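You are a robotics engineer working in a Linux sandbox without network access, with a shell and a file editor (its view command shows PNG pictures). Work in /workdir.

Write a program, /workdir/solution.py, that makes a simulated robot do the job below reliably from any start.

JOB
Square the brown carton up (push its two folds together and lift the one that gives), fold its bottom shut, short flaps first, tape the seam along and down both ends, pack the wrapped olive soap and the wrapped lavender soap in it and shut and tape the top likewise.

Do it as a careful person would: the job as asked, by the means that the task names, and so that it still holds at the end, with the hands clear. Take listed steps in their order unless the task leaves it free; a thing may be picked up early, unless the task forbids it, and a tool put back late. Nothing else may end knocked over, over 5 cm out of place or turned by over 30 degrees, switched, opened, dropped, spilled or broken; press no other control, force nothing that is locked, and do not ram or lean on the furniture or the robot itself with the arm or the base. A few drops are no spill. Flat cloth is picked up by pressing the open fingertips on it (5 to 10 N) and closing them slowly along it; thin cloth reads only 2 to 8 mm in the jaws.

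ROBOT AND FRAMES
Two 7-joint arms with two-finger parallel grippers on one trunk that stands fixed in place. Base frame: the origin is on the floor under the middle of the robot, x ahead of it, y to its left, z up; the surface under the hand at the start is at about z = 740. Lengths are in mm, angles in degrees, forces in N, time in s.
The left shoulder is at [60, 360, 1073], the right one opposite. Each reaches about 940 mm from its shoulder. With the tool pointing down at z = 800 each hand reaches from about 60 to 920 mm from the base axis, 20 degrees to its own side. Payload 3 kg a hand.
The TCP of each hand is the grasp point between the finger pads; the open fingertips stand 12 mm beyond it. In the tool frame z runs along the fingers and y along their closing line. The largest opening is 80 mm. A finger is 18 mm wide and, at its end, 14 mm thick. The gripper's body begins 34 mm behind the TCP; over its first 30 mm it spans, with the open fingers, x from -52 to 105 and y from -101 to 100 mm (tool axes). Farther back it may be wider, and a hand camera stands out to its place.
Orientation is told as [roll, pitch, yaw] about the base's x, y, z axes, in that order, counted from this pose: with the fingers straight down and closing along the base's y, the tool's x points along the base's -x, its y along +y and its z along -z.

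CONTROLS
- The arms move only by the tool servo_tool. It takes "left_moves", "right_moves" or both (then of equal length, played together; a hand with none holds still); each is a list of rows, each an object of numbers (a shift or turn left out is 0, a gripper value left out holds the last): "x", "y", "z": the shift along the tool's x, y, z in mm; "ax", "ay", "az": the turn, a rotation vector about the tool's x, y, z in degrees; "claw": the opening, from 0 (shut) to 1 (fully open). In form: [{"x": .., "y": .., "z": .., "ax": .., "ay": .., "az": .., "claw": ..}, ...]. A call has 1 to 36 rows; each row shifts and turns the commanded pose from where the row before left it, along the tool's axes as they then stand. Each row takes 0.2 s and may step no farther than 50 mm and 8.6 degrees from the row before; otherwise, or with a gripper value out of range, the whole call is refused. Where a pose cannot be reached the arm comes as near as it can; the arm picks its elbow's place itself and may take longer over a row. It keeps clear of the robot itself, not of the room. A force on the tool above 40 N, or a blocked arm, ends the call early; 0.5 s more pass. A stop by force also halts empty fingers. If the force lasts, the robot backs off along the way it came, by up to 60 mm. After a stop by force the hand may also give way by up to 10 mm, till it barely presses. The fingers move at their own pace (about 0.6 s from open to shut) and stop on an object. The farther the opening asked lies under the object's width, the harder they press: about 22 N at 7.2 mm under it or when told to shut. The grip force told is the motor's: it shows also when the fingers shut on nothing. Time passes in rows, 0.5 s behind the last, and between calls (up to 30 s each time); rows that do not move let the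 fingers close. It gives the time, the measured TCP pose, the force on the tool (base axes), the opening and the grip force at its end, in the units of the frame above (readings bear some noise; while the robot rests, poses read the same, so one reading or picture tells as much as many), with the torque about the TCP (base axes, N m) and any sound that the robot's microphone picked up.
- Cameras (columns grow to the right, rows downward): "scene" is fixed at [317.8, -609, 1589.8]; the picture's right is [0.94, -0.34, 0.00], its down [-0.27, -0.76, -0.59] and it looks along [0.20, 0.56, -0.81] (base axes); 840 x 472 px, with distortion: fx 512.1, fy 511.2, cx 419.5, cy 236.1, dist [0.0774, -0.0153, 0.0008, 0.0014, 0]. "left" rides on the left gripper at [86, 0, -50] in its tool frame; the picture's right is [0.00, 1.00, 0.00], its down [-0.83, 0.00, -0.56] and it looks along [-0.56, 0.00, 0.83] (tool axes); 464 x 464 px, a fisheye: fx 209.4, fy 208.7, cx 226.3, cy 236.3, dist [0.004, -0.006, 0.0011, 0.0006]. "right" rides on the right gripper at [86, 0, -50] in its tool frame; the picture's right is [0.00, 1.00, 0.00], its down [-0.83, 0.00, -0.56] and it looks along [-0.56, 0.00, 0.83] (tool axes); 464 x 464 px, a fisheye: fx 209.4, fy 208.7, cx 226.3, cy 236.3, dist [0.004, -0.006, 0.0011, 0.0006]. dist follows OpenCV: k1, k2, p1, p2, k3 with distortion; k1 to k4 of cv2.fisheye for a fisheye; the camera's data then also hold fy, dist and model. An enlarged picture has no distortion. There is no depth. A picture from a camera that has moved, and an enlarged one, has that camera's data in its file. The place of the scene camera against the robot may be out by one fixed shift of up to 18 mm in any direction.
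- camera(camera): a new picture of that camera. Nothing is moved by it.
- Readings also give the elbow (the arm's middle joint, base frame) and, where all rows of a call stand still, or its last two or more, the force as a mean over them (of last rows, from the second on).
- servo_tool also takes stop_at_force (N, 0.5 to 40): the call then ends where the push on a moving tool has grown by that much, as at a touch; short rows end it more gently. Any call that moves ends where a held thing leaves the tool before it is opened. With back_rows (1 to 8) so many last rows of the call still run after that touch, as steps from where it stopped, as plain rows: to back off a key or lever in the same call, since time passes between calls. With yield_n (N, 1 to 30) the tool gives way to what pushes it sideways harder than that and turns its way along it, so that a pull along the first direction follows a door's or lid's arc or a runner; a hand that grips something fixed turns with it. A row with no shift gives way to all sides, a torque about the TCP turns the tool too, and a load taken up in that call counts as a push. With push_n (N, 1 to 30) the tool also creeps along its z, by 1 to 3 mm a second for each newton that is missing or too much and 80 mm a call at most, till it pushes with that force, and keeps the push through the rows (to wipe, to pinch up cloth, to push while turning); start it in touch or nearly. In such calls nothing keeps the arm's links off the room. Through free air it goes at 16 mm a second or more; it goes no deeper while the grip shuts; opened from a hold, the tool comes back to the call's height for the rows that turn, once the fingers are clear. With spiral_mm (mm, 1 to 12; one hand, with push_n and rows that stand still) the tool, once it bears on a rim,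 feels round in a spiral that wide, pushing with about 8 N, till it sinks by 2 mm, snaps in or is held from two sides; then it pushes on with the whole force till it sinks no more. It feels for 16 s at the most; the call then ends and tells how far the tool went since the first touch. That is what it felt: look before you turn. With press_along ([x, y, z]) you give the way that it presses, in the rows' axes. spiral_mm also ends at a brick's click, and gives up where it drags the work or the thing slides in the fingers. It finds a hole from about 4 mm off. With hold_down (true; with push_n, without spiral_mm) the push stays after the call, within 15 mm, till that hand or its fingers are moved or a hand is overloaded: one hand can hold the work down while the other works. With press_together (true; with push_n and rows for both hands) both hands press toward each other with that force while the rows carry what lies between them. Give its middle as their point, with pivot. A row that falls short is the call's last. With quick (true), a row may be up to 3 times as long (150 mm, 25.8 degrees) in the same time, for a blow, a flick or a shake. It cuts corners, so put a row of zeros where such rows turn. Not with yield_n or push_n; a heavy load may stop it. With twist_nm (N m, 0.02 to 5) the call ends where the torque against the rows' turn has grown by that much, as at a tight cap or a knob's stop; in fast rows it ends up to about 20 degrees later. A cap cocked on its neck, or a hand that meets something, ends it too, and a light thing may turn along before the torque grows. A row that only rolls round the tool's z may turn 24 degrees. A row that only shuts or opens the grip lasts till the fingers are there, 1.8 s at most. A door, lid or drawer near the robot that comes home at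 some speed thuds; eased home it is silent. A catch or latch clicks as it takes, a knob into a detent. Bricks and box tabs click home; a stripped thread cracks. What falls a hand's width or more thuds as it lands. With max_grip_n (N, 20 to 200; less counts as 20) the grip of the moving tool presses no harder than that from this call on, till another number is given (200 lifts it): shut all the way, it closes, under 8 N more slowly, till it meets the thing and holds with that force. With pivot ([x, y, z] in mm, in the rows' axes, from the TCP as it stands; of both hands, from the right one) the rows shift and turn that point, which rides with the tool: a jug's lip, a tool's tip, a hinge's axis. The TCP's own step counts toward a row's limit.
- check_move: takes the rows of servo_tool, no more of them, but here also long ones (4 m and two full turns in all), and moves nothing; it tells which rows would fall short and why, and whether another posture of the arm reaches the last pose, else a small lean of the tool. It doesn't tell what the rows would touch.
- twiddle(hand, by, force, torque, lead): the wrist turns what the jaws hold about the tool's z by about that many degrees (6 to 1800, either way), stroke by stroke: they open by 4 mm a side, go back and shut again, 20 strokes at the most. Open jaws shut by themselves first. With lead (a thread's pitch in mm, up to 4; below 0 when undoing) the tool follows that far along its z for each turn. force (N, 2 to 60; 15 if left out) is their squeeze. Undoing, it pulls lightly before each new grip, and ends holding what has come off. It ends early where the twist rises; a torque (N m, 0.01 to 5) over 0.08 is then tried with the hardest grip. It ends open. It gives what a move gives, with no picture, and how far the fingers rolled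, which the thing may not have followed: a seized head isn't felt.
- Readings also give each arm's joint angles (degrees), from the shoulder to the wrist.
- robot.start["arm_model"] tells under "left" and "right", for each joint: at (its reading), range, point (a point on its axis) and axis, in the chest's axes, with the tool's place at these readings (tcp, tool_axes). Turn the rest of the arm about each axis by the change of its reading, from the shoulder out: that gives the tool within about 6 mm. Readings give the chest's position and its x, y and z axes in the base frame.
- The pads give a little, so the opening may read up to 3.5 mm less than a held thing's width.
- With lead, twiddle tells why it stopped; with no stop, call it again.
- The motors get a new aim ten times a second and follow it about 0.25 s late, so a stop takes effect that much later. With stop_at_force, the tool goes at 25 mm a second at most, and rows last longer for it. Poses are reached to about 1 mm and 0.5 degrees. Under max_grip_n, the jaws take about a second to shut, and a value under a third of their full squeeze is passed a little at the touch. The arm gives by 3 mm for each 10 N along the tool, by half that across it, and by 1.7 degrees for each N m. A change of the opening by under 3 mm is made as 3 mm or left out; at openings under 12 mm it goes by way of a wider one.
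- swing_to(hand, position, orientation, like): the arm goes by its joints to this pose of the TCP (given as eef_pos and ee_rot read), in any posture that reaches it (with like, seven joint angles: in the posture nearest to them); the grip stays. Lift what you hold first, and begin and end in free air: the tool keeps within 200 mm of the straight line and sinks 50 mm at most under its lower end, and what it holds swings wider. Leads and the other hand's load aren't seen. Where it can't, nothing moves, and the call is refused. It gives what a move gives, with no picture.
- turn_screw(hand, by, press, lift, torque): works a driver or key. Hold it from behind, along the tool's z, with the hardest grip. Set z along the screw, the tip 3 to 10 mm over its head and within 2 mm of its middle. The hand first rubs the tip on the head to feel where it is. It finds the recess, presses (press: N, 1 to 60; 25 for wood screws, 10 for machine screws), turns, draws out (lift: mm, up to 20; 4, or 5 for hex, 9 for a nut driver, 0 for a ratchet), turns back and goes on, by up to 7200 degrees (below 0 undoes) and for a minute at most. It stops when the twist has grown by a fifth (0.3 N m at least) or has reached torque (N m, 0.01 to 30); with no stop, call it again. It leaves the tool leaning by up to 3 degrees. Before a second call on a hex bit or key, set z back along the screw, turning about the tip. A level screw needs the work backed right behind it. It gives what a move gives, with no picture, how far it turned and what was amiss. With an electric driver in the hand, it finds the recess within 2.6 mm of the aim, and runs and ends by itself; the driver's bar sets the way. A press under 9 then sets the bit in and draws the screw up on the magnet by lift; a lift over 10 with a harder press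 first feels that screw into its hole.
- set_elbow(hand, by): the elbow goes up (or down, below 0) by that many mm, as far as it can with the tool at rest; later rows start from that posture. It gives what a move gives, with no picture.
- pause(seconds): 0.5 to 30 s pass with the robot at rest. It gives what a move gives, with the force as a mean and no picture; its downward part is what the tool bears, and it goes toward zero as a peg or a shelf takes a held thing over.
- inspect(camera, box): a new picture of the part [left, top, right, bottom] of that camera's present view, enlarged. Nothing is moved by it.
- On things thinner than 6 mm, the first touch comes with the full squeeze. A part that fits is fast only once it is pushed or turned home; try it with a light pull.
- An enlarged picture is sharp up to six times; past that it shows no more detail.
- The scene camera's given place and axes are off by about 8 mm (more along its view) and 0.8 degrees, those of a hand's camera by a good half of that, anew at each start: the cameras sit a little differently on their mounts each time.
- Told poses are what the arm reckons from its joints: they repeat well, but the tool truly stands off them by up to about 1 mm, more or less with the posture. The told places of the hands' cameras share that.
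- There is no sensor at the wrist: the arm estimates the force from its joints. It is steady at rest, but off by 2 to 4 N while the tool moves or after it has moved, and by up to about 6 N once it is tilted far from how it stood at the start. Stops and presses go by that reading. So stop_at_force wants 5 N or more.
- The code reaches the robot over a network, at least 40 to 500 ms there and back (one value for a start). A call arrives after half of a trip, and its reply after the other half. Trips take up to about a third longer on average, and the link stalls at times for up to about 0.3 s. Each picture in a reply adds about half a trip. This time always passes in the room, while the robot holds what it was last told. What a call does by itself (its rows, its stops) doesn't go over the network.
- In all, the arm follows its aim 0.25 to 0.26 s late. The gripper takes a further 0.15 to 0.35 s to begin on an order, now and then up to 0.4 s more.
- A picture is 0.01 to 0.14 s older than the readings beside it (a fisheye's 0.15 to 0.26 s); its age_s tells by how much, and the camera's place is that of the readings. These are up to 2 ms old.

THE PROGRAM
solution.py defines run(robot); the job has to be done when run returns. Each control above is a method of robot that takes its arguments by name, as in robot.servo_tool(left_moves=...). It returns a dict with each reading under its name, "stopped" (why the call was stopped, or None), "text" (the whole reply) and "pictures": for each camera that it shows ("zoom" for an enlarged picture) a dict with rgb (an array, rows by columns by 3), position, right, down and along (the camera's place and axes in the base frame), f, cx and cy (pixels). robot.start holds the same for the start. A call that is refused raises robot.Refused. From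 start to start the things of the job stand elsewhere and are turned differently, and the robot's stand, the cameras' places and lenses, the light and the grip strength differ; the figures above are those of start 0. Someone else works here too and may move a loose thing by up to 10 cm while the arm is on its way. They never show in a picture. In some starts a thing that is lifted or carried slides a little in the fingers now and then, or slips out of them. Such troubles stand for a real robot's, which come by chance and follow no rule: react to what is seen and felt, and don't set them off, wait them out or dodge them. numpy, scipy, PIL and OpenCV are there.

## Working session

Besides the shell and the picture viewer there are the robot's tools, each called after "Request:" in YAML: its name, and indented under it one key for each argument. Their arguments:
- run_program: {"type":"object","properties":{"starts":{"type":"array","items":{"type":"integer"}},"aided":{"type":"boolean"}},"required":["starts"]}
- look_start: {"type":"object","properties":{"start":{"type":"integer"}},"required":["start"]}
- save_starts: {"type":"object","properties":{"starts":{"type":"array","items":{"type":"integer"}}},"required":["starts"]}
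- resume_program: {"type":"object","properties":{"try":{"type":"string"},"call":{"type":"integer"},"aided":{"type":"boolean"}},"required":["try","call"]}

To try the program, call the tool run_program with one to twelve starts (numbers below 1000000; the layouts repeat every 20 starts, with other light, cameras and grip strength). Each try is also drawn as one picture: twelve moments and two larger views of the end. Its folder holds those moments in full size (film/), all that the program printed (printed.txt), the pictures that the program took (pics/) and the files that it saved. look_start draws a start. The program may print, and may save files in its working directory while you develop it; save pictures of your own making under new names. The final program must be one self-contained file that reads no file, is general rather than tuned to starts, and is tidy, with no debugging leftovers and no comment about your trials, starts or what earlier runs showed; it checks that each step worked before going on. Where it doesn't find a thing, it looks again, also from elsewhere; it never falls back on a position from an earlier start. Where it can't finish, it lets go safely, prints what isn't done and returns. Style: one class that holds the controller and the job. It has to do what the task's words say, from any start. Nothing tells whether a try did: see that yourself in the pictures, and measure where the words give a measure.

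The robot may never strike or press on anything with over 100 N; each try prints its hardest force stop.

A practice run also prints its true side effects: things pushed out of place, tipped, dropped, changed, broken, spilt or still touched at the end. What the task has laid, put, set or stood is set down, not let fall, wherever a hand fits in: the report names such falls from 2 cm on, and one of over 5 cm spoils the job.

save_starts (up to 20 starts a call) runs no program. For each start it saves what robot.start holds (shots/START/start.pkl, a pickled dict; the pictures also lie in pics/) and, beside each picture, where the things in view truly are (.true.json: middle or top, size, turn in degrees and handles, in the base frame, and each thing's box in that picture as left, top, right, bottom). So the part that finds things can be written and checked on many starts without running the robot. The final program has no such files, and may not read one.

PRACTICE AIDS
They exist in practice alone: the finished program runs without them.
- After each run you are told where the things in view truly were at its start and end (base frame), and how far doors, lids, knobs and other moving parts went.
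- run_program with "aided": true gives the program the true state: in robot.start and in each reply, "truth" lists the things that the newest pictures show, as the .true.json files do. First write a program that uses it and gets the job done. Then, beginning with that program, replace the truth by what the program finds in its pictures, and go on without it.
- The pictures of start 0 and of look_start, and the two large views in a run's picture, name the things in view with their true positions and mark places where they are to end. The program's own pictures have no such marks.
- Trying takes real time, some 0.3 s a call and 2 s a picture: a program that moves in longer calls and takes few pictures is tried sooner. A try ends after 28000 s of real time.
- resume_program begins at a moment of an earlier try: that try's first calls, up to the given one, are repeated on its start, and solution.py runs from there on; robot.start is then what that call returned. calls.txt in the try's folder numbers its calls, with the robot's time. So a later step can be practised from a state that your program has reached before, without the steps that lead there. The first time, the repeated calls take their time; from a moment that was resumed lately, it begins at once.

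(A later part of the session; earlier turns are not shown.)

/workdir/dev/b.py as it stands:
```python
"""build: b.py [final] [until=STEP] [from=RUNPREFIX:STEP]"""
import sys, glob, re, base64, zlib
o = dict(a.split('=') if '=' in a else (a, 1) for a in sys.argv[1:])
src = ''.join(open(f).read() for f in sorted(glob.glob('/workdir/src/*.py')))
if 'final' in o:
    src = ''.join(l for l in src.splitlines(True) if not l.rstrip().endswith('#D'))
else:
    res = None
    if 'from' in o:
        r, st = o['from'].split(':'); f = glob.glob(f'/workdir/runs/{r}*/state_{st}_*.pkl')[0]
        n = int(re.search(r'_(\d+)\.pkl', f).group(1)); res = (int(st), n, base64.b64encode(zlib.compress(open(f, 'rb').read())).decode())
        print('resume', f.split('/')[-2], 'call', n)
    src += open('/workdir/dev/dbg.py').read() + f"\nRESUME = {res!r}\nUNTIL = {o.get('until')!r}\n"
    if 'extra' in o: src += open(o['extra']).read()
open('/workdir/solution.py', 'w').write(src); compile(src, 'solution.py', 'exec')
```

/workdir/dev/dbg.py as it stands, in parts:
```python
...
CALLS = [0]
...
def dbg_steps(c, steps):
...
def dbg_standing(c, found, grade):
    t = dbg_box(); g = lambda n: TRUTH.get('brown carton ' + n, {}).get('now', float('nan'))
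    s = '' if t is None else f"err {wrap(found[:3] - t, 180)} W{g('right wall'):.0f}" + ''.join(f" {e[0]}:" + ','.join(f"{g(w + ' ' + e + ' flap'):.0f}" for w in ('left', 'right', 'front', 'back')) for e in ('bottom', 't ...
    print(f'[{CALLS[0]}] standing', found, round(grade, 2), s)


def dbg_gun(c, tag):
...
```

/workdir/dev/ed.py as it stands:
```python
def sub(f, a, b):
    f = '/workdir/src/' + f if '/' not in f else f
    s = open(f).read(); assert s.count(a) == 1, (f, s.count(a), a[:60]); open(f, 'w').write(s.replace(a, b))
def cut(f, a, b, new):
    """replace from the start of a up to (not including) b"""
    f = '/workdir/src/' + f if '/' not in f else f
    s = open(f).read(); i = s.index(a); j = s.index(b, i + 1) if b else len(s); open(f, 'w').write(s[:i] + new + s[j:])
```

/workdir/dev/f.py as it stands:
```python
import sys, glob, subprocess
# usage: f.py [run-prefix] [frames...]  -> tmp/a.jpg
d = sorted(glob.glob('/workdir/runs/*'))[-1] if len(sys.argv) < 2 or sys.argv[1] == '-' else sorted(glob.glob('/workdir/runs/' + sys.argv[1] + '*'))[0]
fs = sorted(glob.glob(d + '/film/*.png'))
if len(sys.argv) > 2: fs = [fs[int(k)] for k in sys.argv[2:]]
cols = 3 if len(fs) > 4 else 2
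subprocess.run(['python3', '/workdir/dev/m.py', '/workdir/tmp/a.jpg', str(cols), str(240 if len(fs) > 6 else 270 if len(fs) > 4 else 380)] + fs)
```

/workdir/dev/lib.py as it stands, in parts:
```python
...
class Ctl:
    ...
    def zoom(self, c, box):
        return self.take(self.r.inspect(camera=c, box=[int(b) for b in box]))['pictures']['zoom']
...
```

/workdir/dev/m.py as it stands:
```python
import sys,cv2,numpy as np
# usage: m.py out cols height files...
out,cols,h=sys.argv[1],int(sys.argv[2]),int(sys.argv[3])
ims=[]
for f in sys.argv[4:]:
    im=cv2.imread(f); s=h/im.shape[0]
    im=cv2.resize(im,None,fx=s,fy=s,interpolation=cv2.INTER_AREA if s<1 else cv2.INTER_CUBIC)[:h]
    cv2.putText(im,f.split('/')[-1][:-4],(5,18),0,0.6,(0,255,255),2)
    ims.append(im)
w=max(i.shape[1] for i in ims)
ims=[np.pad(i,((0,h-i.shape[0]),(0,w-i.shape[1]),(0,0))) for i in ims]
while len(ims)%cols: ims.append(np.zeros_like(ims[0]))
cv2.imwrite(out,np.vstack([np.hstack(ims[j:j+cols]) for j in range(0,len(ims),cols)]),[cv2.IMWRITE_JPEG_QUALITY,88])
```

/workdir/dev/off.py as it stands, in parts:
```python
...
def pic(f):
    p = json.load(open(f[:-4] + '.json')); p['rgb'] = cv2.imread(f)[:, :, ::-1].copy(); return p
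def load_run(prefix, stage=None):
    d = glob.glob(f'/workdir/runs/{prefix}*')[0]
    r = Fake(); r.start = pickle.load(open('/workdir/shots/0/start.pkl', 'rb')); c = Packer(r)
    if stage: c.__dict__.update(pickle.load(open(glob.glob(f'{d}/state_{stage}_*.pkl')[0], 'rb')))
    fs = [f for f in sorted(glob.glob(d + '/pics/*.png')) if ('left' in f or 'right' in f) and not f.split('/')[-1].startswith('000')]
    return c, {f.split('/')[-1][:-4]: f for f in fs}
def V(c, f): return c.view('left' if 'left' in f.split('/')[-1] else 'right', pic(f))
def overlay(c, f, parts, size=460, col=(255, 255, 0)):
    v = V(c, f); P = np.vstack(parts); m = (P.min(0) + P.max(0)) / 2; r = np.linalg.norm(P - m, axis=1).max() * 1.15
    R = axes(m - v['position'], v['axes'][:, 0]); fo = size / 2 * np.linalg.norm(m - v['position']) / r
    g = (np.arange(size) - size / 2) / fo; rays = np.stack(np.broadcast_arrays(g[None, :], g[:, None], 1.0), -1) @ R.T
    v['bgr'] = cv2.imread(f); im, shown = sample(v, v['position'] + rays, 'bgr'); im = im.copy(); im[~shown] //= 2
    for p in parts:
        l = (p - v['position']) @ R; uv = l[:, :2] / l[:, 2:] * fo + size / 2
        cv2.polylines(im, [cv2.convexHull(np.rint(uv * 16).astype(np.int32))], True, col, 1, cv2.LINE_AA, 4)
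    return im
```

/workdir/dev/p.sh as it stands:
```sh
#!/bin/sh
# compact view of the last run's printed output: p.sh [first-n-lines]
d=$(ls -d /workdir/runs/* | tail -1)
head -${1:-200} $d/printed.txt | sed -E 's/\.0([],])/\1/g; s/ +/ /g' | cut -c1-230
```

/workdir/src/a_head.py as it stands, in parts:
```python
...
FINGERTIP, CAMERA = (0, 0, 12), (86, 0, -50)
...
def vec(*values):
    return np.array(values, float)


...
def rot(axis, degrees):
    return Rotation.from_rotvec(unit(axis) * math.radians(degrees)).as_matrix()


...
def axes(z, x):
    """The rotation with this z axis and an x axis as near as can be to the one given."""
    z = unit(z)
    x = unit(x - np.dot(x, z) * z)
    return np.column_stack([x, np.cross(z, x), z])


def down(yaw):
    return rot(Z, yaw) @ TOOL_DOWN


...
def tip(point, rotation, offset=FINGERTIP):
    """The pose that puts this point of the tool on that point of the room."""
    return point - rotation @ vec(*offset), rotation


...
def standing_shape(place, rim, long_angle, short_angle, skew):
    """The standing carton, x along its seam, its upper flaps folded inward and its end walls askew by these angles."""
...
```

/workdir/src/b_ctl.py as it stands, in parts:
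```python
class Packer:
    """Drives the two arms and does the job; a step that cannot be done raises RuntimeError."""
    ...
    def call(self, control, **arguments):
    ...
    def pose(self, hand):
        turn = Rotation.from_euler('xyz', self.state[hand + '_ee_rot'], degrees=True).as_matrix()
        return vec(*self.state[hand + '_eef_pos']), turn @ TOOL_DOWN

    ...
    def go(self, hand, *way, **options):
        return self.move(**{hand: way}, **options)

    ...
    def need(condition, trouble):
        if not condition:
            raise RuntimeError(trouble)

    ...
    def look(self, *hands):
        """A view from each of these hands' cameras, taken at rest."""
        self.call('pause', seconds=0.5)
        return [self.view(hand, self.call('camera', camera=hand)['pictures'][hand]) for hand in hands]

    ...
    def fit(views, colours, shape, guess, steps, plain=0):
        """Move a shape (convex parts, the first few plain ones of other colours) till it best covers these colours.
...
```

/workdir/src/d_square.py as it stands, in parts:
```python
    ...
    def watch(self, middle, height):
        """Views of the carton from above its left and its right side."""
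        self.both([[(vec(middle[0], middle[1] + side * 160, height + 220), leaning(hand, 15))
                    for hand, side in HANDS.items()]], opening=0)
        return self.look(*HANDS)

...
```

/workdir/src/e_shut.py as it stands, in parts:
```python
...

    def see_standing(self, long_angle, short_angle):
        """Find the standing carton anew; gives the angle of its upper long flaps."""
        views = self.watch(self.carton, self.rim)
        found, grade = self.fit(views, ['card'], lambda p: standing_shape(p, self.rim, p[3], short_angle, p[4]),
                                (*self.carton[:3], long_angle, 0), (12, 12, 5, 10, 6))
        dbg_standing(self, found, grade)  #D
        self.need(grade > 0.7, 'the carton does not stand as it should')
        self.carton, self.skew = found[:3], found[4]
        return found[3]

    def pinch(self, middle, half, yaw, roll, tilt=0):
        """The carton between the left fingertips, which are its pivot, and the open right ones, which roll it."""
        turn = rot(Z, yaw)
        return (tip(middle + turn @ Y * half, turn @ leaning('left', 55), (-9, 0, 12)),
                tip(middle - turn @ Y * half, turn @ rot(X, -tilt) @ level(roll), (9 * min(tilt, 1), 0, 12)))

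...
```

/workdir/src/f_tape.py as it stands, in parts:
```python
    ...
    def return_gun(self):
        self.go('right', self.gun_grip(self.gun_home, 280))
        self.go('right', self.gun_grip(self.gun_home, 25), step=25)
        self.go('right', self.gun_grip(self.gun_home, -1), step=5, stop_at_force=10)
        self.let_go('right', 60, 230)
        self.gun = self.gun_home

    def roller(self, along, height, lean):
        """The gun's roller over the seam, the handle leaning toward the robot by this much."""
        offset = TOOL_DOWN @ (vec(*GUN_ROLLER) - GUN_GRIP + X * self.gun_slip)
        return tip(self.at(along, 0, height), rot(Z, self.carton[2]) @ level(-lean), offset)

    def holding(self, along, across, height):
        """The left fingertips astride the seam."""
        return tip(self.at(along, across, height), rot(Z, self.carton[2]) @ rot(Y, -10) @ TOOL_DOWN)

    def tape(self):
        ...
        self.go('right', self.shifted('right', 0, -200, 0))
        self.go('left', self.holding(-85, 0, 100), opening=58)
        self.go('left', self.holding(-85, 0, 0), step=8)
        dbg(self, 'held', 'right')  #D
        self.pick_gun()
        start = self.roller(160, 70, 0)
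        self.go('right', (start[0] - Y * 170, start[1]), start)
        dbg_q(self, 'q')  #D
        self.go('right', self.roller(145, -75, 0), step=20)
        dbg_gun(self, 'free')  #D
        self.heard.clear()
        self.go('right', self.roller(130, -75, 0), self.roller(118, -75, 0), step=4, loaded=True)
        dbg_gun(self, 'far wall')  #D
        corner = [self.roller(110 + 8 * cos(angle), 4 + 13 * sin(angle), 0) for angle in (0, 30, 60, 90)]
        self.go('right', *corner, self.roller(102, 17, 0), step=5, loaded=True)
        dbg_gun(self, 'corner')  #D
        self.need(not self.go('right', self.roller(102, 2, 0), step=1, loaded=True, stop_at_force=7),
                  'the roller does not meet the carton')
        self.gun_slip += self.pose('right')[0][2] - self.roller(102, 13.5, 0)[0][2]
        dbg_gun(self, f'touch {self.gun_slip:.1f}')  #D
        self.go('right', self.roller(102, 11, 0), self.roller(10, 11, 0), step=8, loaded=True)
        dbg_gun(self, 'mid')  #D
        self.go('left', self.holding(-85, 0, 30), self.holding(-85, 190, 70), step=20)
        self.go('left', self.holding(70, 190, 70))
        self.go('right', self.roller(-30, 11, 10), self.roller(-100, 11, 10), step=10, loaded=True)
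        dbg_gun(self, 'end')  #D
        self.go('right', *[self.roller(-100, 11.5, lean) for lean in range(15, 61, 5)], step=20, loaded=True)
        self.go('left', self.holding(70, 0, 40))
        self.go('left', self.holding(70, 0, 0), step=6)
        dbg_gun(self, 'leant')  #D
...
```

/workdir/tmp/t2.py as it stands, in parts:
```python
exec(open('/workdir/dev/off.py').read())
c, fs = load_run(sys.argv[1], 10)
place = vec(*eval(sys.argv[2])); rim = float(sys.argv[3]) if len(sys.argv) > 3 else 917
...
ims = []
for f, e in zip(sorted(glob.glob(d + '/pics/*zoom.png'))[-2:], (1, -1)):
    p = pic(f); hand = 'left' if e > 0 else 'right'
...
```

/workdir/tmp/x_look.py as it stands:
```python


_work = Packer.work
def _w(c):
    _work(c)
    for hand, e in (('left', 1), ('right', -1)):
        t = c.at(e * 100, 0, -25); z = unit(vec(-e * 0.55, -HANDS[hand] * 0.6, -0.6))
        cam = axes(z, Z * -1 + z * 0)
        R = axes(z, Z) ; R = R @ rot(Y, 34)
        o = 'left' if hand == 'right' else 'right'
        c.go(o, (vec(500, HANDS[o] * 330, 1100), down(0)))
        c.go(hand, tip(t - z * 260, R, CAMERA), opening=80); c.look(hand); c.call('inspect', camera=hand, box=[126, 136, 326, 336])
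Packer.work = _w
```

View /workdir/tmp/a.jpg

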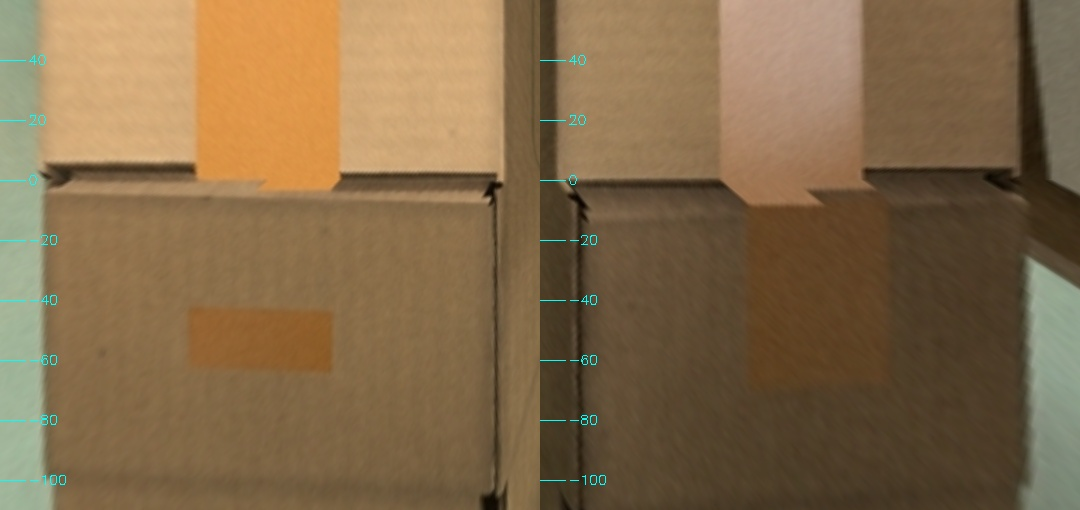

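```bash
cd /workdir
cat > tmp/x_t.py <<'E'

def _t(self):
    dbg_steps(self, []); CALLS[0] = 136
    def say(tag, n=[0]):
        dbg_gun(self, tag + f" T{self.state['right_torque'][1]:.2f} " + LAST[0]); LAST[0] = ''
    self.heard = type('S', (set,), {'update': lambda s, x: None})()
    self.go('right', self.roller(130, -68, 0), step=6); say('free')
    for e in (120, 115, 111):
        self.go('right', self.roller(e, -68, 0), step=4, loaded=True); say(f'e{e}')
    for z in (-50, -30, -10, 2):
        self.go('right', self.roller(111, z, 0), step=5, loaded=True); say(f'z{z}')
    for e, z in ((111, 9), (111, 15), (107, 15)):
        self.go('right', self.roller(e, z, 0), step=3, loaded=True); say(f'c{e},{z}')
    self.go('right', self.roller(107, 2, 0), step=1, loaded=True, stop_at_force=7)
    self.gun_slip += self.pose('right')[0][2] - self.roller(107, 13.5, 0)[0][2]; say(f'touch {self.gun_slip:.1f}')
    self.go('right', self.roller(107, 11, 0), self.roller(10, 11, 0), step=8, loaded=True); say('mid')
    self.go('left', self.holding(-85, 0, 30), self.holding(-85, 190, 70), step=20)
    self.go('left', self.holding(70, 190, 70))
    self.go('right', self.roller(-30, 11, 10), self.roller(-100, 11, 10), step=10, loaded=True)
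    self.go('right', *[self.roller(-100, 11.5, lean) for lean in range(15, 61, 5)], step=20, loaded=True)
    self.go('left', self.holding(70, 0, 40))
    self.go('left', self.holding(70, 0, 0), step=6); say('leant')
    corner = ((-116, 11.5), (-124, 9), (-129, 2), (-127, -4), (-118, -5), (-118, -68))
    self.go('right', *[self.roller(along, height, 60) for along, height in corner], step=5, loaded=True); say('near')
    for lean in (50, 45, 42, 39, 36):
        self.go('right', self.roller(-118, -68, lean), step=8, loaded=True); say(f'lean{lean}')
    self.go('right', self.roller(-150, -66, 45), step=8, loaded=True); say('off')
    self.go('left', self.holding(70, 0, 30), self.holding(70, 220, 130), step=25)
    away = self.roller(-140, 80, 45)
    self.go('right', away, (away[0] + (60, -200, 0), away[1])); say('away')
    self.return_gun()
    self.see_standing(90, 90)
LAST = ['']
_r = dbg_reply
def dbg_reply(c, control, reply):
    _r(c, control, reply); LAST[0] += ''.join(l[6:] for l in reply['text'].splitlines() if 'heard' in l)
Packer.work = _t
E
cat tmp/x_t.py tmp/x_look.py > tmp/x.py; python3 dev/b.py from=032:9 extra=tmp/x.py
```

```text
resume 032_start14 call 122
```

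Request:
resume_program:
  try: "032_start14"
  call: 136
  aided: true

```text
start 14: the program ran to its end; ended at 332 s after 69 calls; force stops 0; side effects: none; picture: runs/033_start14/film.png
truly, at the start (base frame, mm): brown carton middle [490.0, -112.0, 742.0], turned -99.0 degrees; wrapped olive soap middle [356.0, 185.0, 760.0], turned 167.0 degrees; brown carton inside top [446.0, -105.0, 818.0], turned -99.0 degrees; wrapped lavender soap middle [477.0, 143.0, 760.0], turned -80.0 degrees; leaflet middle [746.0, -70.0, 873.0], turned -100.0 degrees; brown carton back top flap middle [554.0, -274.0, 751.0], turned to 0.0 degrees (shut 90.0, open 0.0); brown carton right top flap middle [544.0, -308.0, 744.0], turned to -0.0 degrees (shut 90.0, open 0.0); brown carton front top flap middle [578.0, -126.0, 742.0], turned to 0.0 degrees (shut 90.0, open 0.0); brown carton left top flap middle [579.0, -91.0, 748.0], turned to 0.0 degrees (shut 90.0, open 0.0); brown carton back wall middle [466.0, -260.0, 751.0], turned to 178.0 degrees (shut 90.0, open 0.0); brown carton right wall middle [460.0, -295.0, 744.0], turned to 2.0 degrees (shut 90.0, open 0.0); brown carton left wall middle [495.0, -78.0, 748.0], turned to 2.0 degrees (shut 90.0, open 0.0); brown carton left bottom flap middle [412.0, -64.0, 748.0], turned to 0.0 degrees (shut 90.0, open 0.0); brown carton back bottom flap middle [378.0, -246.0, 751.0], turned to 0.0 degrees (shut 90.0, open 0.0); brown carton right bottom flap middle [377.0, -281.0, 744.0], turned to -0.0 degrees (shut 90.0, open 0.0); brown carton front bottom flap middle [402.0, -98.0, 742.0], turned to 0.0 degrees (shut 90.0, open 0.0)
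truly, at the end (base frame, mm): brown carton middle [462.0, 115.0, 866.0], turned 5.0 degrees; wrapped olive soap middle [667.0, 329.0, 760.0], turned -180.0 degrees; brown carton inside top [455.0, 191.0, 911.0], turned 5.0 degrees; wrapped lavender soap middle [805.0, 255.0, 760.0], turned -91.0 degrees; brown carton back bottom flap middle [455.0, 230.0, 917.0], turned to 90.3 degrees (shut 90.0, open 0.0); brown carton left bottom flap middle [384.0, 184.0, 913.0], turned to 90.0 degrees (shut 90.0, open 0.0); brown carton right bottom flap middle [530.0, 199.0, 913.0], turned to 90.0 degrees (shut 90.0, open 0.0); brown carton left wall middle [346.0, 181.0, 866.0], turned to 88.6 degrees (shut 90.0, open 0.0); brown carton front bottom flap middle [459.0, 153.0, 917.0], turned to 90.3 degrees (shut 90.0, open 0.0); brown carton back wall middle [452.0, 268.0, 866.0], turned to 91.4 degrees (shut 90.0, open 0.0); brown carton right wall middle [568.0, 201.0, 866.0], turned to 88.6 degrees (shut 90.0, open 0.0); brown carton left top flap middle [346.0, 181.0, 782.0], turned to 0.0 degrees (shut 90.0, open 0.0); brown carton front top flap middle [462.0, 115.0, 778.0], turned to 1.1 degrees (shut 90.0, open 0.0); brown carton back top flap middle [452.0, 268.0, 778.0], turned to 0.6 degrees (shut 90.0, open 0.0); brown carton right top flap middle [568.0, 201.0, 782.0], turned to 0.0 degrees (shut 90.0, open 0.0)
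truly, parts that move: brown carton back top flap turns from 90 (shut) to 0 (open) degrees: 0 at the start, 0 to 0.9 on the way, 0.6 at the end; brown carton right top flap turns from 90 (shut) to 0 (open) degrees: -0 at the start, -0 to -0 on the way, 0 at the end; brown carton front top flap turns from 90 (shut) to 0 (open) degrees: 0 at the start, 0 to 2.2 on the way, 1.1 at the end; brown carton left top flap turns from 90 (shut) to 0 (open) degrees: 0 at the start, 0 to 0 on the way, 0 at the end; brown carton back wall turns from 90 (shut) to 0 (open) degrees: 178 at the start, 90.2 to 178 on the way, 91.4 at the end; brown carton right wall turns from 90 (shut) to 0 (open) degrees: 2 at the start, 2 to 89.8 on the way, 88.6 at the end; brown carton left wall turns from 90 (shut) to 0 (open) degrees: 2 at the start, 2 to 89.8 on the way, 88.6 at the end; brown carton left bottom flap turns from 90 (shut) to 0 (open) degrees: 0 at the start, 0 to 162.5 on the way, 90 at the end
48] z-30 T-1.49  rip true [125.3  -2.3 -28.9] in-hand [ 1.4  5.2 -0.6] turn 1.3 FR [ 3. -1. -3.] FL [-2. -2. 11.] w 22.1
[150] z-10 T-1.29  rip true [124.3  -2.2  -8.9] in-hand [ 1.4  4.7 -0.7] turn 1.3 FR [ 4.  3. -1.] FL [-3. -0. 12.] w 22.1
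[152] z2 T-1.02  rip true [122.3  -0.6   5.4] in-hand [ 2.   5.9 -0.2] turn 1.6 FR [2. 2. 3.] FL [ 1. -1. 10.] w 22.1
[154] c111,9 T-0.66  true [117.   -0.6  10.5] in-hand [ 1.7  3.4 -0.7] turn 1.0 FR [1. 0. 2.] FL [ 1. -1.  9.] w 22.1
[156] c111,15 T-0.42  true [114.5  -0.7  16. ] in-hand [ 2.   3.8 -0.7] turn 1.0 FR [-2.  2. -0.] FL [ 1. -1.  9.] w 21.8
[158] c107,15 T-0.45  true [110.2  -0.3  16.1] in-hand [ 1.8  3.1 -0.5] turn 0.8 FR [-2.  2.  1.] FL [ 1. -1.  9.] w 21.8
   STOP 159 stopped in row 8 (right hand): the force on the tool changed by as much as was asked; the commanded 
[160] touch -2.3 T-0.42  true [110.6  -0.3  12.9] in-hand [ 1.6  4.1 -0.2] turn 1.1 FR [-4.  3.  2.] FL [ 2. -1.  1.] w 21.8
[162] mid T-0.25  rip, rip true [10.8  0.  13.5] in-hand [ 2.1  1.3 -0.3] turn 0.4 FR [1. 2. 6.] FL [ 2. -1.  0.] w 21.8
[169] leant T-0.92  rip, rip, rip true [-96.2   0.4  15.4] in-hand [0.9 3.8 0.5] turn 1.0 FR [-2.  1.  6.] FL [-1.  1. 12.] w 21.8
[171] near T0.52  rip, rip true [-123.2    1.   -72.7] in-hand [ 1.6 -0.   0.1] turn -0.2 FR [-9.  1. -0.] FL [ 4. -1.  8.] w 22.1
[173] lean50 T0.43  true [-124.4   -0.5  -73.6] in-hand [ 1.9 -1.7 -0.2] turn -0.6 FR [-6.  1. -1.] FL [ 4. -1.  9.] w 22.1
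[175] lean45 T0.37  true [-124.4   -0.5  -71.1] in-hand [ 2.4 -1.4 -0. ] turn -0.5 FR [-7.  2.  1.] FL [ 4. -1.  8.] w 22.1
[177] lean42 T0.28  true [-126.8   -0.9  -70.1] in-hand [ 2.8 -1.  -0.6] turn -0.5 FR [-11.   0.   4.] FL [ 6. -1.  8.] w 22.1
[179] lean39 T0.46  true [-125.1   -0.3  -69. ] in-hand [ 1.7  1.6 -0.6] turn 0.3 FR [-14.  -0.   4.] FL [7. 0. 9.] w 22.1
[181] lean36 T0.61  true [-126.6    0.1  -68.7] in-hand [ 2.1  0.7 -0.4] turn 0.0 FR [-13.   0.   6.] FL [ 6. -1.  8.] w 22.1
[183] off T-0.05  true [-151.5   -0.8  -67.1] in-hand [ 2.8 -0.9 -0.3] turn -0.5 FR [-2.  0. -1.] FL [ 3. -1.  9.] w 22.1
   >> 185 heard: snap
[186] away T-0.15  snap true [ -94.2 -204.1   79.8] in-hand [ 1.   2.6 -0.1] turn 0.6 FR [ 1.  2. -1.] FL [-0. -1. -0.] w 21.8
[195] standing [457.5 192.1   6.8  89.2   3.1] 0.76 err [0.5 1.1 1.8] W89 b:90,90,90,90 t:0,0,1,1
   >> 202 right hand out of reach, approached as far as the arm can: row 18 (row 18: joint 5 at its end (1 is at the shoulder); short by 22.0 mm and 6.0 degrees)
```

```bash
cd /workdir; sh dev/p.sh 14
```

```text
[138] free T-0.37 true [130.8 -1. -65.4] in-hand [ 2.4 1.5 -0.4] turn 0.2 FR [-1. 3. -3.] FL [ 1. 0. 11.] w 21.8
[140] e120 T-0.83 true [125.9 -1.2 -66.5] in-hand [ 2.2 1.5 -0.8] turn 0.5 FR [ 2. 2. -1.] FL [ 0. 0. 10.] w 21.8
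[142] e115 T-1.24 true [126.8 -1.7 -66.5] in-hand [ 2. 3.8 -0.8] turn 0.8 FR [4. 2. 0.] FL [-1. -1. 11.] w 21.8
[144] e111 T-1.48 true [125.7 -1.4 -66. ] in-hand [ 1.7 4.4 -0.2] turn 1.2 FR [5. 2. 0.] FL [-1. -0. 11.] w 22.1
[146] z-50 T-1.48 rip true [125.6 -2.3 -48. ] in-hand [ 2.1 5.5 -0.5] turn 1.5 FR [ 3. 1. -1.] FL [-2. -1. 10.] w 22.1
[148] z-30 T-1.49 rip true [125.3 -2.3 -28.9] in-hand [ 1.4 5.2 -0.6] turn 1.3 FR [ 3. -1. -3.] FL [-2. -2. 11.] w 22.1
[150] z-10 T-1.29 rip true [124.3 -2.2 -8.9] in-hand [ 1.4 4.7 -0.7] turn 1.3 FR [ 4. 3. -1.] FL [-3. -0. 12.] w 22.1
[152] z2 T-1.02 rip true [122.3 -0.6 5.4] in-hand [ 2. 5.9 -0.2] turn 1.6 FR [2. 2. 3.] FL [ 1. -1. 10.] w 22.1
[154] c111,9 T-0.66 true [117. -0.6 10.5] in-hand [ 1.7 3.4 -0.7] turn 1.0 FR [1. 0. 2.] FL [ 1. -1. 9.] w 22.1
[156] c111,15 T-0.42 true [114.5 -0.7 16. ] in-hand [ 2. 3.8 -0.7] turn 1.0 FR [-2. 2. -0.] FL [ 1. -1. 9.] w 21.8
[158] c107,15 T-0.45 true [110.2 -0.3 16.1] in-hand [ 1.8 3.1 -0.5] turn 0.8 FR [-2. 2. 1.] FL [ 1. -1. 9.] w 21.8
 STOP 159 stopped in row 8 (right hand): the force on the tool changed by as much as was asked; the commanded 
[160] touch -2.3 T-0.42 true [110.6 -0.3 12.9] in-hand [ 1.6 4.1 -0.2] turn 1.1 FR [-4. 3. 2.] FL [ 2. -1. 1.] w 21.8
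[162] mid T-0.25 rip, rip true [10.8 0. 13.5] in-hand [ 2.1 1.3 -0.3] turn 0.4 FR [1. 2. 6.] FL [ 2. -1. 0.] w 21.8
```

```bash
cd /workdir; sed -i "s/c, fs = load_run(sys.argv\[1\], 10)/c, fs = load_run('032', 10)/" tmp/t2.py; python3 tmp/t2.py 033 "(457,191.5,5.2)"
```

```text
(no output)
```

View /workdir/tmp/a.jpg

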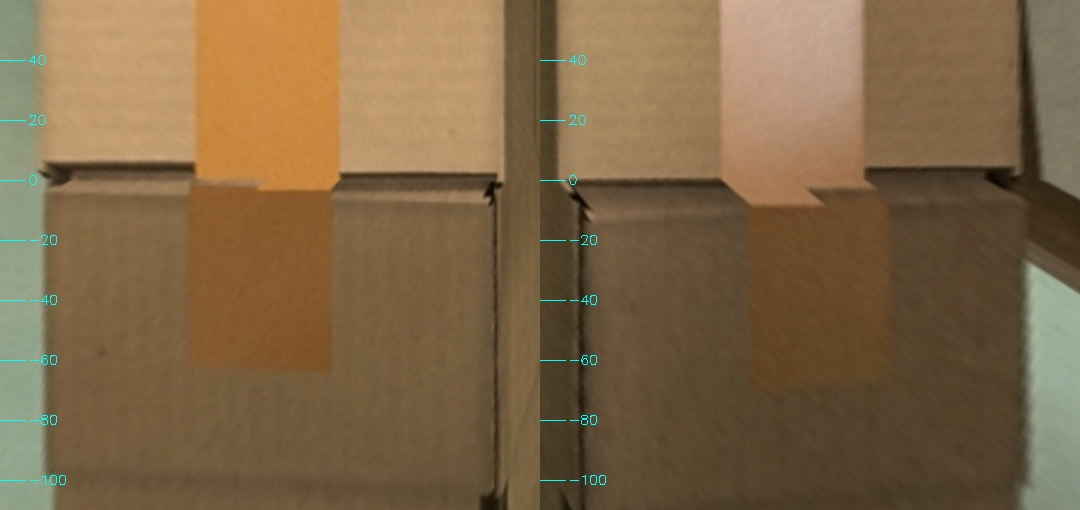

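```bash
cd /workdir
python3 - <<'E'
exec(open('/workdir/dev/ed.py').read())
cut('f_tape.py', "        self.go('right', self.roller(145, -75, 0), step=20)", "        dbg_gun(self, 'mid')", '''        self.go('right', self.roller(145, -68, 0), step=20)
        self.heard.clear()
        self.go('right', self.roller(130, -68, 0), self.roller(111, -68, 0), step=4, loaded=True)
        dbg_gun(self, 'far wall')  #D
        self.go('right', self.roller(111, 15, 0), self.roller(107, 15, 0), step=5, loaded=True)
        self.need(not self.go('right', self.roller(107, 0, 0), step=1, loaded=True, stop_at_force=7),
                  'the roller does not meet the carton')
        self.gun_slip += self.pose('right')[0][2] - self.roller(107, 13.5, 0)[0][2]
        dbg_gun(self, f'touch {self.gun_slip:.1f}')  #D
        self.go('right', self.roller(107, 11, 0), self.roller(10, 11, 0), step=8, loaded=True)
''')
cut('f_tape.py', "        corner = ((-116, 11.5)", "        self.go('left', self.holding(70, 0, 30)", '''        corner = ((-116, 11.5), (-124, 9), (-129, 2), (-127, -4), (-119, -5), (-119, -66), (-119, -56))
        self.go('right', *[self.roller(along, height, 60) for along, height in corner], step=5, loaded=True)
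        dbg_gun(self, 'near wall')  #D
        self.go('right', self.roller(-119, -56, 50), self.roller(-119, -56, 41), step=8, loaded=True)
        dbg_gun(self, 'cut')  #D
        self.go('right', self.roller(-150, -56, 45), step=8, loaded=True)
''')
cut('e_shut.py', "    def see_standing(", "    def pinch(", '''    def see_standing(self, long_angle, short_angle):
        """Find the standing carton anew; gives the angle of its upper long flaps."""
        views = self.watch(self.carton, self.rim)
        found, grade = self.fit(views, ['card', 'roll'],
                                lambda p: standing_shape(p, self.rim, min(p[3], 90), short_angle, p[4]),
                                (*self.carton[:3], long_angle, 0), (12, 12, 5, -10, 6))
        dbg_standing(self, found, grade)  #D
        self.need(grade > 0.7, 'the carton does not stand as it should')
        self.carton, self.skew = found[:3], found[4]
        return found[3]

''')
E
python3 dev/b.py from=032:9 until=13
```

```text
resume 032_start14 call 122
```

Request:
resume_program:
  try: "032_start14"
  call: 122
  aided: true

```text
start 14: the program ran to its end; ended at 419 s after 115 calls; force stops 0; side effects: wrapped lavender soap was let fall 3 cm into its place; picture: runs/034_start14/film.png
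truly, at the start (base frame, mm): brown carton middle [490.0, -112.0, 742.0], turned -99.0 degrees; wrapped olive soap middle [356.0, 185.0, 760.0], turned 167.0 degrees; brown carton inside top [446.0, -105.0, 818.0], turned -99.0 degrees; wrapped lavender soap middle [477.0, 143.0, 760.0], turned -80.0 degrees; leaflet middle [746.0, -70.0, 873.0], turned -100.0 degrees; brown carton back top flap middle [554.0, -274.0, 751.0], turned to 0.0 degrees (shut 90.0, open 0.0); brown carton right top flap middle [544.0, -308.0, 744.0], turned to -0.0 degrees (shut 90.0, open 0.0); brown carton front top flap middle [578.0, -126.0, 742.0], turned to 0.0 degrees (shut 90.0, open 0.0); brown carton left top flap middle [579.0, -91.0, 748.0], turned to 0.0 degrees (shut 90.0, open 0.0); brown carton back wall middle [466.0, -260.0, 751.0], turned to 178.0 degrees (shut 90.0, open 0.0); brown carton right wall middle [460.0, -295.0, 744.0], turned to 2.0 degrees (shut 90.0, open 0.0); brown carton left wall middle [495.0, -78.0, 748.0], turned to 2.0 degrees (shut 90.0, open 0.0); brown carton left bottom flap middle [412.0, -64.0, 748.0], turned to 0.0 degrees (shut 90.0, open 0.0); brown carton back bottom flap middle [378.0, -246.0, 751.0], turned to 0.0 degrees (shut 90.0, open 0.0); brown carton right bottom flap middle [377.0, -281.0, 744.0], turned to -0.0 degrees (shut 90.0, open 0.0); brown carton front bottom flap middle [402.0, -98.0, 742.0], turned to 0.0 degrees (shut 90.0, open 0.0)
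truly, at the end (base frame, mm): brown carton middle [458.0, 110.0, 792.0], turned -175.0 degrees; wrapped olive soap middle [454.0, 201.0, 764.0], turned 96.0 degrees; wrapped lavender soap middle [448.0, 187.0, 804.0], turned -84.0 degrees; brown carton back top flap middle [437.0, 288.0, 872.0], turned to -40.1 degrees (shut 90.0, open 0.0); brown carton front top flap middle [460.0, 87.0, 873.0], turned to -38.4 degrees (shut 90.0, open 0.0); brown carton left top flap middle [560.0, 198.0, 877.0], turned to 0.0 degrees (shut 90.0, open 0.0); brown carton right top flap middle [337.0, 176.0, 877.0], turned to 0.0 degrees (shut 90.0, open 0.0); brown carton back wall middle [440.0, 263.0, 792.0], turned to 91.4 degrees (shut 90.0, open 0.0); brown carton left wall middle [560.0, 198.0, 792.0], turned to 88.6 degrees (shut 90.0, open 0.0); brown carton right wall middle [337.0, 176.0, 792.0], turned to 88.6 degrees (shut 90.0, open 0.0); brown carton back bottom flap middle [443.0, 225.0, 742.0], turned to 90.1 degrees (shut 90.0, open 0.0); brown carton left bottom flap middle [522.0, 193.0, 746.0], turned to 89.9 degrees (shut 90.0, open 0.0); brown carton right bottom flap middle [375.0, 180.0, 746.0], turned to 89.9 degrees (shut 90.0, open 0.0); leaflet middle [746.0, -70.0, 873.0], turned -100.0 degrees
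truly, parts that move: brown carton back top flap turns from 90 (shut) to 0 (open) degrees: 0 at the start, -83.3 to 0.9 on the way, -40.1 at the end; brown carton right top flap turns from 90 (shut) to 0 (open) degrees: -0 at the start, -0 to -0 on the way, 0 at the end; brown carton front top flap turns from 90 (shut) to 0 (open) degrees: 0 at the start, -81.1 to 2.2 on the way, -38.4 at the end; brown carton left top flap turns from 90 (shut) to 0 (open) degrees: 0 at the start, 0 to 0 on the way, 0 at the end; brown carton back wall turns from 90 (shut) to 0 (open) degrees: 178 at the start, 90.2 to 178 on the way, 91.4 at the end; brown carton right wall turns from 90 (shut) to 0 (open) degrees: 2 at the start, 2 to 89.8 on the way, 88.6 at the end; brown carton left wall turns from 90 (shut) to 0 (open) degrees: 2 at the start, 2 to 89.8 on the way, 88.6 at the end; brown carton left bottom flap turns from 90 (shut) to 0 (open) degrees: 0 at the start, 0 to 162.5 on the way, 89.9 at the end
p
[150] leant true [-96.5   1.   15. ] in-hand [1.5 2.8 0.2] turn 0.7 FR [-1.  2.  3.] FL [ 1.  1. 12.] w 21.8 rip
q l [517. 198. 932.] q[-72  24  89 142 -48  38  59] r [ 204.  170. 1052.] q[ 34  -6  34 149 149  60 -40]
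[152] near wall true [-125.8    0.3  -64. ] in-hand [ 1.8 -2.   0.7] turn -0.8 FR [-7.  0. -2.] FL [ 2. -0. 11.] w 22.1 rip
   >> 153 heard: snap
[154] cut true [-126.9    1.   -60.3] in-hand [ 2.5 -1.1 -0. ] turn -0.6 FR [-7.  2. -3.] FL [ 2. -0. 11.] w 22.1 rip snap
[166] standing [450.5 191.9   5.7  84.6   2.4] 0.91 err [1.  0.9 1.7] W89 b:90,90,90,90 t:0,0,1,1
== 10 tape call 166
[169|312s] pinched FL [-3. 11. -2.] FR [ -3. -11.   6.]
[170|319s] turned C [465.0, 116.0, 925.0] y-174.0 t90 W89 b:90,90,90,90 t:nan,nan,0,1 FL [ 2. 10. -1.] FR [ -2. -10.   0.]
[172|324s] down C [464.0, 118.0, 792.0] y-175.0 t90 W89 b:90,90,90,90 t:nan,nan,0,1 FL [ 2. 12.  7.] FR [ -1. -10.  10.]
[179] standing [454.6 193.2   6.3  -0.1  -0.3] 0.94 err [0.6 0.2 1.3] W89 b:90,90,90,90 t:0,0,0,1
== 11 turn_over call 179
[182|343s] spread FL [-0. -0.  9.] FR [-2. -0.  6.]
[187] standing [454.1 193.2   6.4 -39.5  -0.6] 0.92 err [ 0.6 -0.3  0.4] W89 b:90,90,90,90 t:0,0,-39,-40
== 12 spread_long_flaps call 187
olive [668.9 329.2 180.   40. ] [ 667.  329. -180.]
   STOP 199 stopped in row 12 (left hand): the force on the tool changed by as much as was asked; the commanded 
[199|371s] set 793.3 C [455.0, 137.0, 845.0] y-175.0 t112 W89 b:nan,nan,90,nan t:0,nan,-39,nan FL [-1. -2.  1.] FR [ 0. -0.  1.]
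[207] standing [448.8 184.    5.9 -38.9  -0.4] 0.87 err [ 0.3 -0.5  0.9] W89 b:90,90,90,90 t:0,0,-38,-40
{'name': 'wrapped olive soap', 'centre': [454.0, 199.0, 764.0], 'size': [120.0, 52.0, 40.0], 'yaw': 96.0, 'tilt': 0, 'foot_top_z': [743.0, 784.0]}
lavender [807.2 254.2  89.6  40. ] [805. 255. -91.]
   STOP 213 stopped in row 6 (left hand): the force on the tool changed by as much as was asked; the commanded p
lavender [848.5 219.1  89.7  40. ] [847. 220. -90.]
   STOP 229 stopped in row 9 (left hand): the force on the tool changed by as much as was asked; the commanded p
[229|411s] set 810.8 C [458.0, 108.0, 794.0] y-175.0 t91 W89 b:nan,nan,90,90 t:0,0,-38,nan FL [-1. -1.  4.] FR [0. 0. 1.]
[237] standing [449.1 186.6   6.2 -39.1  -0.2] 0.84 err [ 0.6 -0.4  1.2] W89 b:90,90,90,90 t:0,0,-38,-40
{'name': 'wrapped lavender soap', 'centre': [448.0, 187.0, 804.0], 'size': [120.0, 52.0, 40.0], 'yaw': -84.0, 'tilt': 0, 'foot_top_z': [783.0, 824.0]}
== 13 pack_soaps call 237
```

```bash
cd /workdir; sh dev/p.sh 24; python3 dev/f.py - 6 7 8 9 10 11
```

```text
[125|218s] held C [453, 115, 866] y4.0 t90 W89 b:90,90,90,90 t:0,0,2,1 FL [ 1. -1. 10.] FR [-0. 0. 0.]
gun [ 491.2 -535.8 9.8] [ 489. -536. 10.]
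q l [363. 185. 932.] q[-112 30 135 166 -47 36 69] r [ 638. 203. 1181.] q[25 33 12 81 97 59 62]
[137] far wall true [125.6 -1.9 -65. ] in-hand [ 2. 5.3 -0.6] turn 1.4 FR [ 6. 2. -2.] FL [-2. -0. 11.] w 22.1
 STOP 139 stopped in row 10 (right hand): the force on the tool changed by as much as was asked; the commanded
[140] touch -2.0 true [108. -0.1 13.5] in-hand [ 1.8 2.7 -0.2] turn 0.6 FR [-2. 1. -0.] FL [ 1. -0. 2.] w 21.8 rip
[142] mid true [13.3 1.4 13. ] in-hand [1.5 3.1 0.3] turn 0.9 FR [-1. 3. 9.] FL [ 1. -0. 1.] w 21.8 rip
[146] end true [-95.2 0.8 13.7] in-hand [ 2.1 2.4 -0.2] turn 0.7 FR [1. 3. 9.] FL [ 1. -0. -0.] w 21.8 rip
[150] leant true [-96.5 1. 15. ] in-hand [1.5 2.8 0.2] turn 0.7 FR [-1. 2. 3.] FL [ 1. 1. 12.] w 21.8 rip
q l [517. 198. 932.] q[-72 24 89 142 -48 38 59] r [ 204. 170. 1052.] q[ 34 -6 34 149 149 60 -40]
[152] near wall true [-125.8 0.3 -64. ] in-hand [ 1.8 -2. 0.7] turn -0.8 FR [-7. 0. -2.] FL [ 2. -0. 11.] w 22.1 rip
 >> 153 heard: snap
[154] cut true [-126.9 1. -60.3] in-hand [ 2.5 -1.1 -0. ] turn -0.6 FR [-7. 2. -3.] FL [ 2. -0. 11.] w 22.1 rip snap
[166] standing [450.5 191.9 5.7 84.6 2.4] 0.91 err [1. 0.9 1.7] W89 b:90,90,90,90 t:0,0,1,1
== 10 tape call 166
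[169|312s] pinched FL [-3. 11. -2.] FR [ -3. -11. 6.]
[170|319s] turned C [465, 116, 925] y-174.0 t90 W89 b:90,90,90,90 t:nan,nan,0,1 FL [ 2. 10. -1.] FR [ -2. -10. 0.]
[172|324s] down C [464, 118, 792] y-175.0 t90 W89 b:90,90,90,90 t:nan,nan,0,1 FL [ 2. 12. 7.] FR [ -1. -10. 10.]
[179] standing [454.6 193.2 6.3 -0.1 -0.3] 0.94 err [0.6 0.2 1.3] W89 b:90,90,90,90 t:0,0,0,1
== 11 turn_over call 179
[182|343s] spread FL [-0. -0. 9.] FR [-2. -0. 6.]
[187] standing [454.1 193.2 6.4 -39.5 -0.6] 0.92 err [ 0.6 -0.3 0.4] W89 b:90,90,90,90 t:0,0,-39,-40
== 12 spread_long_flaps call 187
olive [668.9 329.2 180. 40. ] [ 667. 329. -180.]
```

```bash
cd /workdir
cat > tmp/x.py <<'E'

def _t(self):
    dbg_steps(self, [])
    P = vec(560, 120, 1100)
    self.go('right', (vec(500, -330, 1120), down(0)))
    self.go('left', (P, down(0)), opening=64)
    R = axes(Y, Z) @ rot(Y, 34)
    self.go('right', tip(P + vec(-25, -400, 70), R, CAMERA), opening=80); self.look('right'); self.call('inspect', camera='right', box=[136, 146, 316, 326])
    print(self.pose('left'))
    self.go('left', (P, down(-90)), opening=64); self.look('right'); self.call('inspect', camera='right', box=[136, 146, 316, 326])
    print(self.pose('left'))
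Packer.work = _t
E
python3 dev/b.py from=034:12 extra=tmp/x.py
```

```text
resume 034_start14 call 187
```

Request:
run_program:
  starts: [14]

```text
start 14: the program ran to its end; ended at 14 s after 10 calls; force stops 0; side effects: none; picture: runs/035_start14/film.png
truly, at the start (base frame, mm): brown carton middle [490.0, -112.0, 742.0], turned -99.0 degrees; wrapped olive soap middle [356.0, 185.0, 760.0], turned 167.0 degrees; brown carton inside top [446.0, -105.0, 818.0], turned -99.0 degrees; wrapped lavender soap middle [477.0, 143.0, 760.0], turned -80.0 degrees; leaflet middle [746.0, -70.0, 873.0], turned -100.0 degrees; brown carton back top flap middle [554.0, -274.0, 751.0], turned to 0.0 degrees (shut 90.0, open 0.0); brown carton right top flap middle [544.0, -308.0, 744.0], turned to -0.0 degrees (shut 90.0, open 0.0); brown carton front top flap middle [578.0, -126.0, 742.0], turned to 0.0 degrees (shut 90.0, open 0.0); brown carton left top flap middle [579.0, -91.0, 748.0], turned to 0.0 degrees (shut 90.0, open 0.0); brown carton back wall middle [466.0, -260.0, 751.0], turned to 178.0 degrees (shut 90.0, open 0.0); brown carton right wall middle [460.0, -295.0, 744.0], turned to 2.0 degrees (shut 90.0, open 0.0); brown carton left wall middle [495.0, -78.0, 748.0], turned to 2.0 degrees (shut 90.0, open 0.0); brown carton left bottom flap middle [412.0, -64.0, 748.0], turned to 0.0 degrees (shut 90.0, open 0.0); brown carton back bottom flap middle [378.0, -246.0, 751.0], turned to 0.0 degrees (shut 90.0, open 0.0); brown carton right bottom flap middle [377.0, -281.0, 744.0], turned to -0.0 degrees (shut 90.0, open 0.0); brown carton front bottom flap middle [402.0, -98.0, 742.0], turned to 0.0 degrees (shut 90.0, open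 0.0)
truly, at the end (base frame, mm): brown carton middle [490.0, -112.0, 742.0], turned -99.0 degrees; wrapped olive soap middle [356.0, 185.0, 760.0], turned 167.0 degrees; brown carton inside top [446.0, -105.0, 818.0], turned -99.0 degrees; wrapped lavender soap middle [477.0, 143.0, 760.0], turned -80.0 degrees; leaflet middle [746.0, -70.0, 873.0], turned -100.0 degrees; brown carton back top flap middle [554.0, -274.0, 751.0], turned to 0.0 degrees (shut 90.0, open 0.0); brown carton back wall middle [466.0, -260.0, 751.0], turned to 178.0 degrees (shut 90.0, open 0.0); brown carton front top flap middle [578.0, -126.0, 742.0], turned to 0.0 degrees (shut 90.0, open 0.0); brown carton left top flap middle [579.0, -91.0, 748.0], turned to 0.0 degrees (shut 90.0, open 0.0); brown carton left wall middle [495.0, -78.0, 748.0], turned to 2.0 degrees (shut 90.0, open 0.0); brown carton right top flap middle [544.0, -308.0, 744.0], turned to -0.0 degrees (shut 90.0, open 0.0); brown carton right wall middle [460.0, -295.0, 744.0], turned to 2.0 degrees (shut 90.0, open 0.0); brown carton back bottom flap middle [378.0, -246.0, 751.0], turned to 0.0 degrees (shut 90.0, open 0.0); brown carton front bottom flap middle [402.0, -98.0, 742.0], turned to 0.0 degrees (shut 90.0, open 0.0); brown carton left bottom flap middle [412.0, -64.0, 748.0], turned to 0.0 degrees (shut 90.0, open 0.0); brown carton right bottom flap middle [377.0, -281.0, 744.0], turned to -0.0 degrees (shut 90.0, open 0.0)
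truly, parts that move: brown carton back top flap turns from 90 (shut) to 0 (open) degrees: 0 at the start, 0 to 0 on the way, 0 at the end; brown carton right top flap turns from 90 (shut) to 0 (open) degrees: -0 at the start, -0 to -0 on the way, -0 at the end; brown carton front top flap turns from 90 (shut) to 0 (open) degrees: 0 at the start, 0 to 0 on the way, 0 at the end; brown carton left top flap turns from 90 (shut) to 0 (open) degrees: 0 at the start, 0 to 0 on the way, 0 at the end; brown carton back wall turns from 90 (shut) to 0 (open) degrees: 178 at the start, 178 to 178 on the way, 178 at the end; brown carton right wall turns from 90 (shut) to 0 (open) degrees: 2 at the start, 2 to 2 on the way, 2 at the end; brown carton left wall turns from 90 (shut) to 0 (open) degrees: 2 at the start, 2 to 2 on the way, 2 at the end; brown carton left bottom flap turns from 90 (shut) to 0 (open) degrees: 0 at the start, 0 to 0 on the way, 0 at the end
(array([ 559.5,  119.3, 1100.1]), array([[-1., -0.,  0.],
       [-0.,  1.,  0.],
       [ 0.,  0., -1.]]))
(array([ 560.3,  119.8, 1100.3]), array([[ 0.,  1., -0.],
       [ 1., -0.,  0.],
       [ 0., -0., -1.]]))
```

```bash
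cd /workdir; cat > tmp/t3.py <<'E'
exec(open('/workdir/dev/off.py').read())
c, fs = load_run('034', 12)
d = glob.glob('/workdir/runs/035*')[0]; ims = []
P0 = vec(560, 120, 1100)
for f, par in zip(sorted(glob.glob(d + '/pics/*zoom.png')), sorted(glob.glob(d + '/pics/*right.png'))[-2:]):
    p = pic(f); told = np.column_stack([p['right'], p['down'], p['along']]); v = V(c, par)
    A = v['axes'] @ v['told'][1].T @ told; S = 2.6
    a, h = np.meshgrid(np.arange(-130, 130, 1 / S), np.arange(-25, 220, 1 / S)[::-1])
    l = (P0 + np.stack([-a, a * 0, h], -1) - v['position']) @ A
    uv = (l[..., :2] / l[..., 2:] * p['f'] + (p['cx'], p['cy'])).astype(np.float32)
    im = cv2.remap(cv2.imread(f), uv[..., 0], uv[..., 1], cv2.INTER_LINEAR); g = im.copy()
    for s in range(-120, 130, 20):
        x = int((s + 130) * S); cv2.line(g, (x, 0), (x, 900), (0, 0, 255)); cv2.putText(im, str(s), (x - 10, 12), 0, 0.4, (255, 0, 0))
    for s in range(-20, 220, 20):
        y = int((220 - s) * S); cv2.line(g, (0, y), (900, y), (0, 0, 255)); cv2.putText(im, str(s), (0, y), 0, 0.4, (255, 0, 0))
    ims.append(cv2.addWeighted(im, 0.75, g, 0.25, 0))
cv2.imwrite('tmp/a.jpg', np.hstack(ims))
E
python3 tmp/t3.py
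```

```text
(no output)
```

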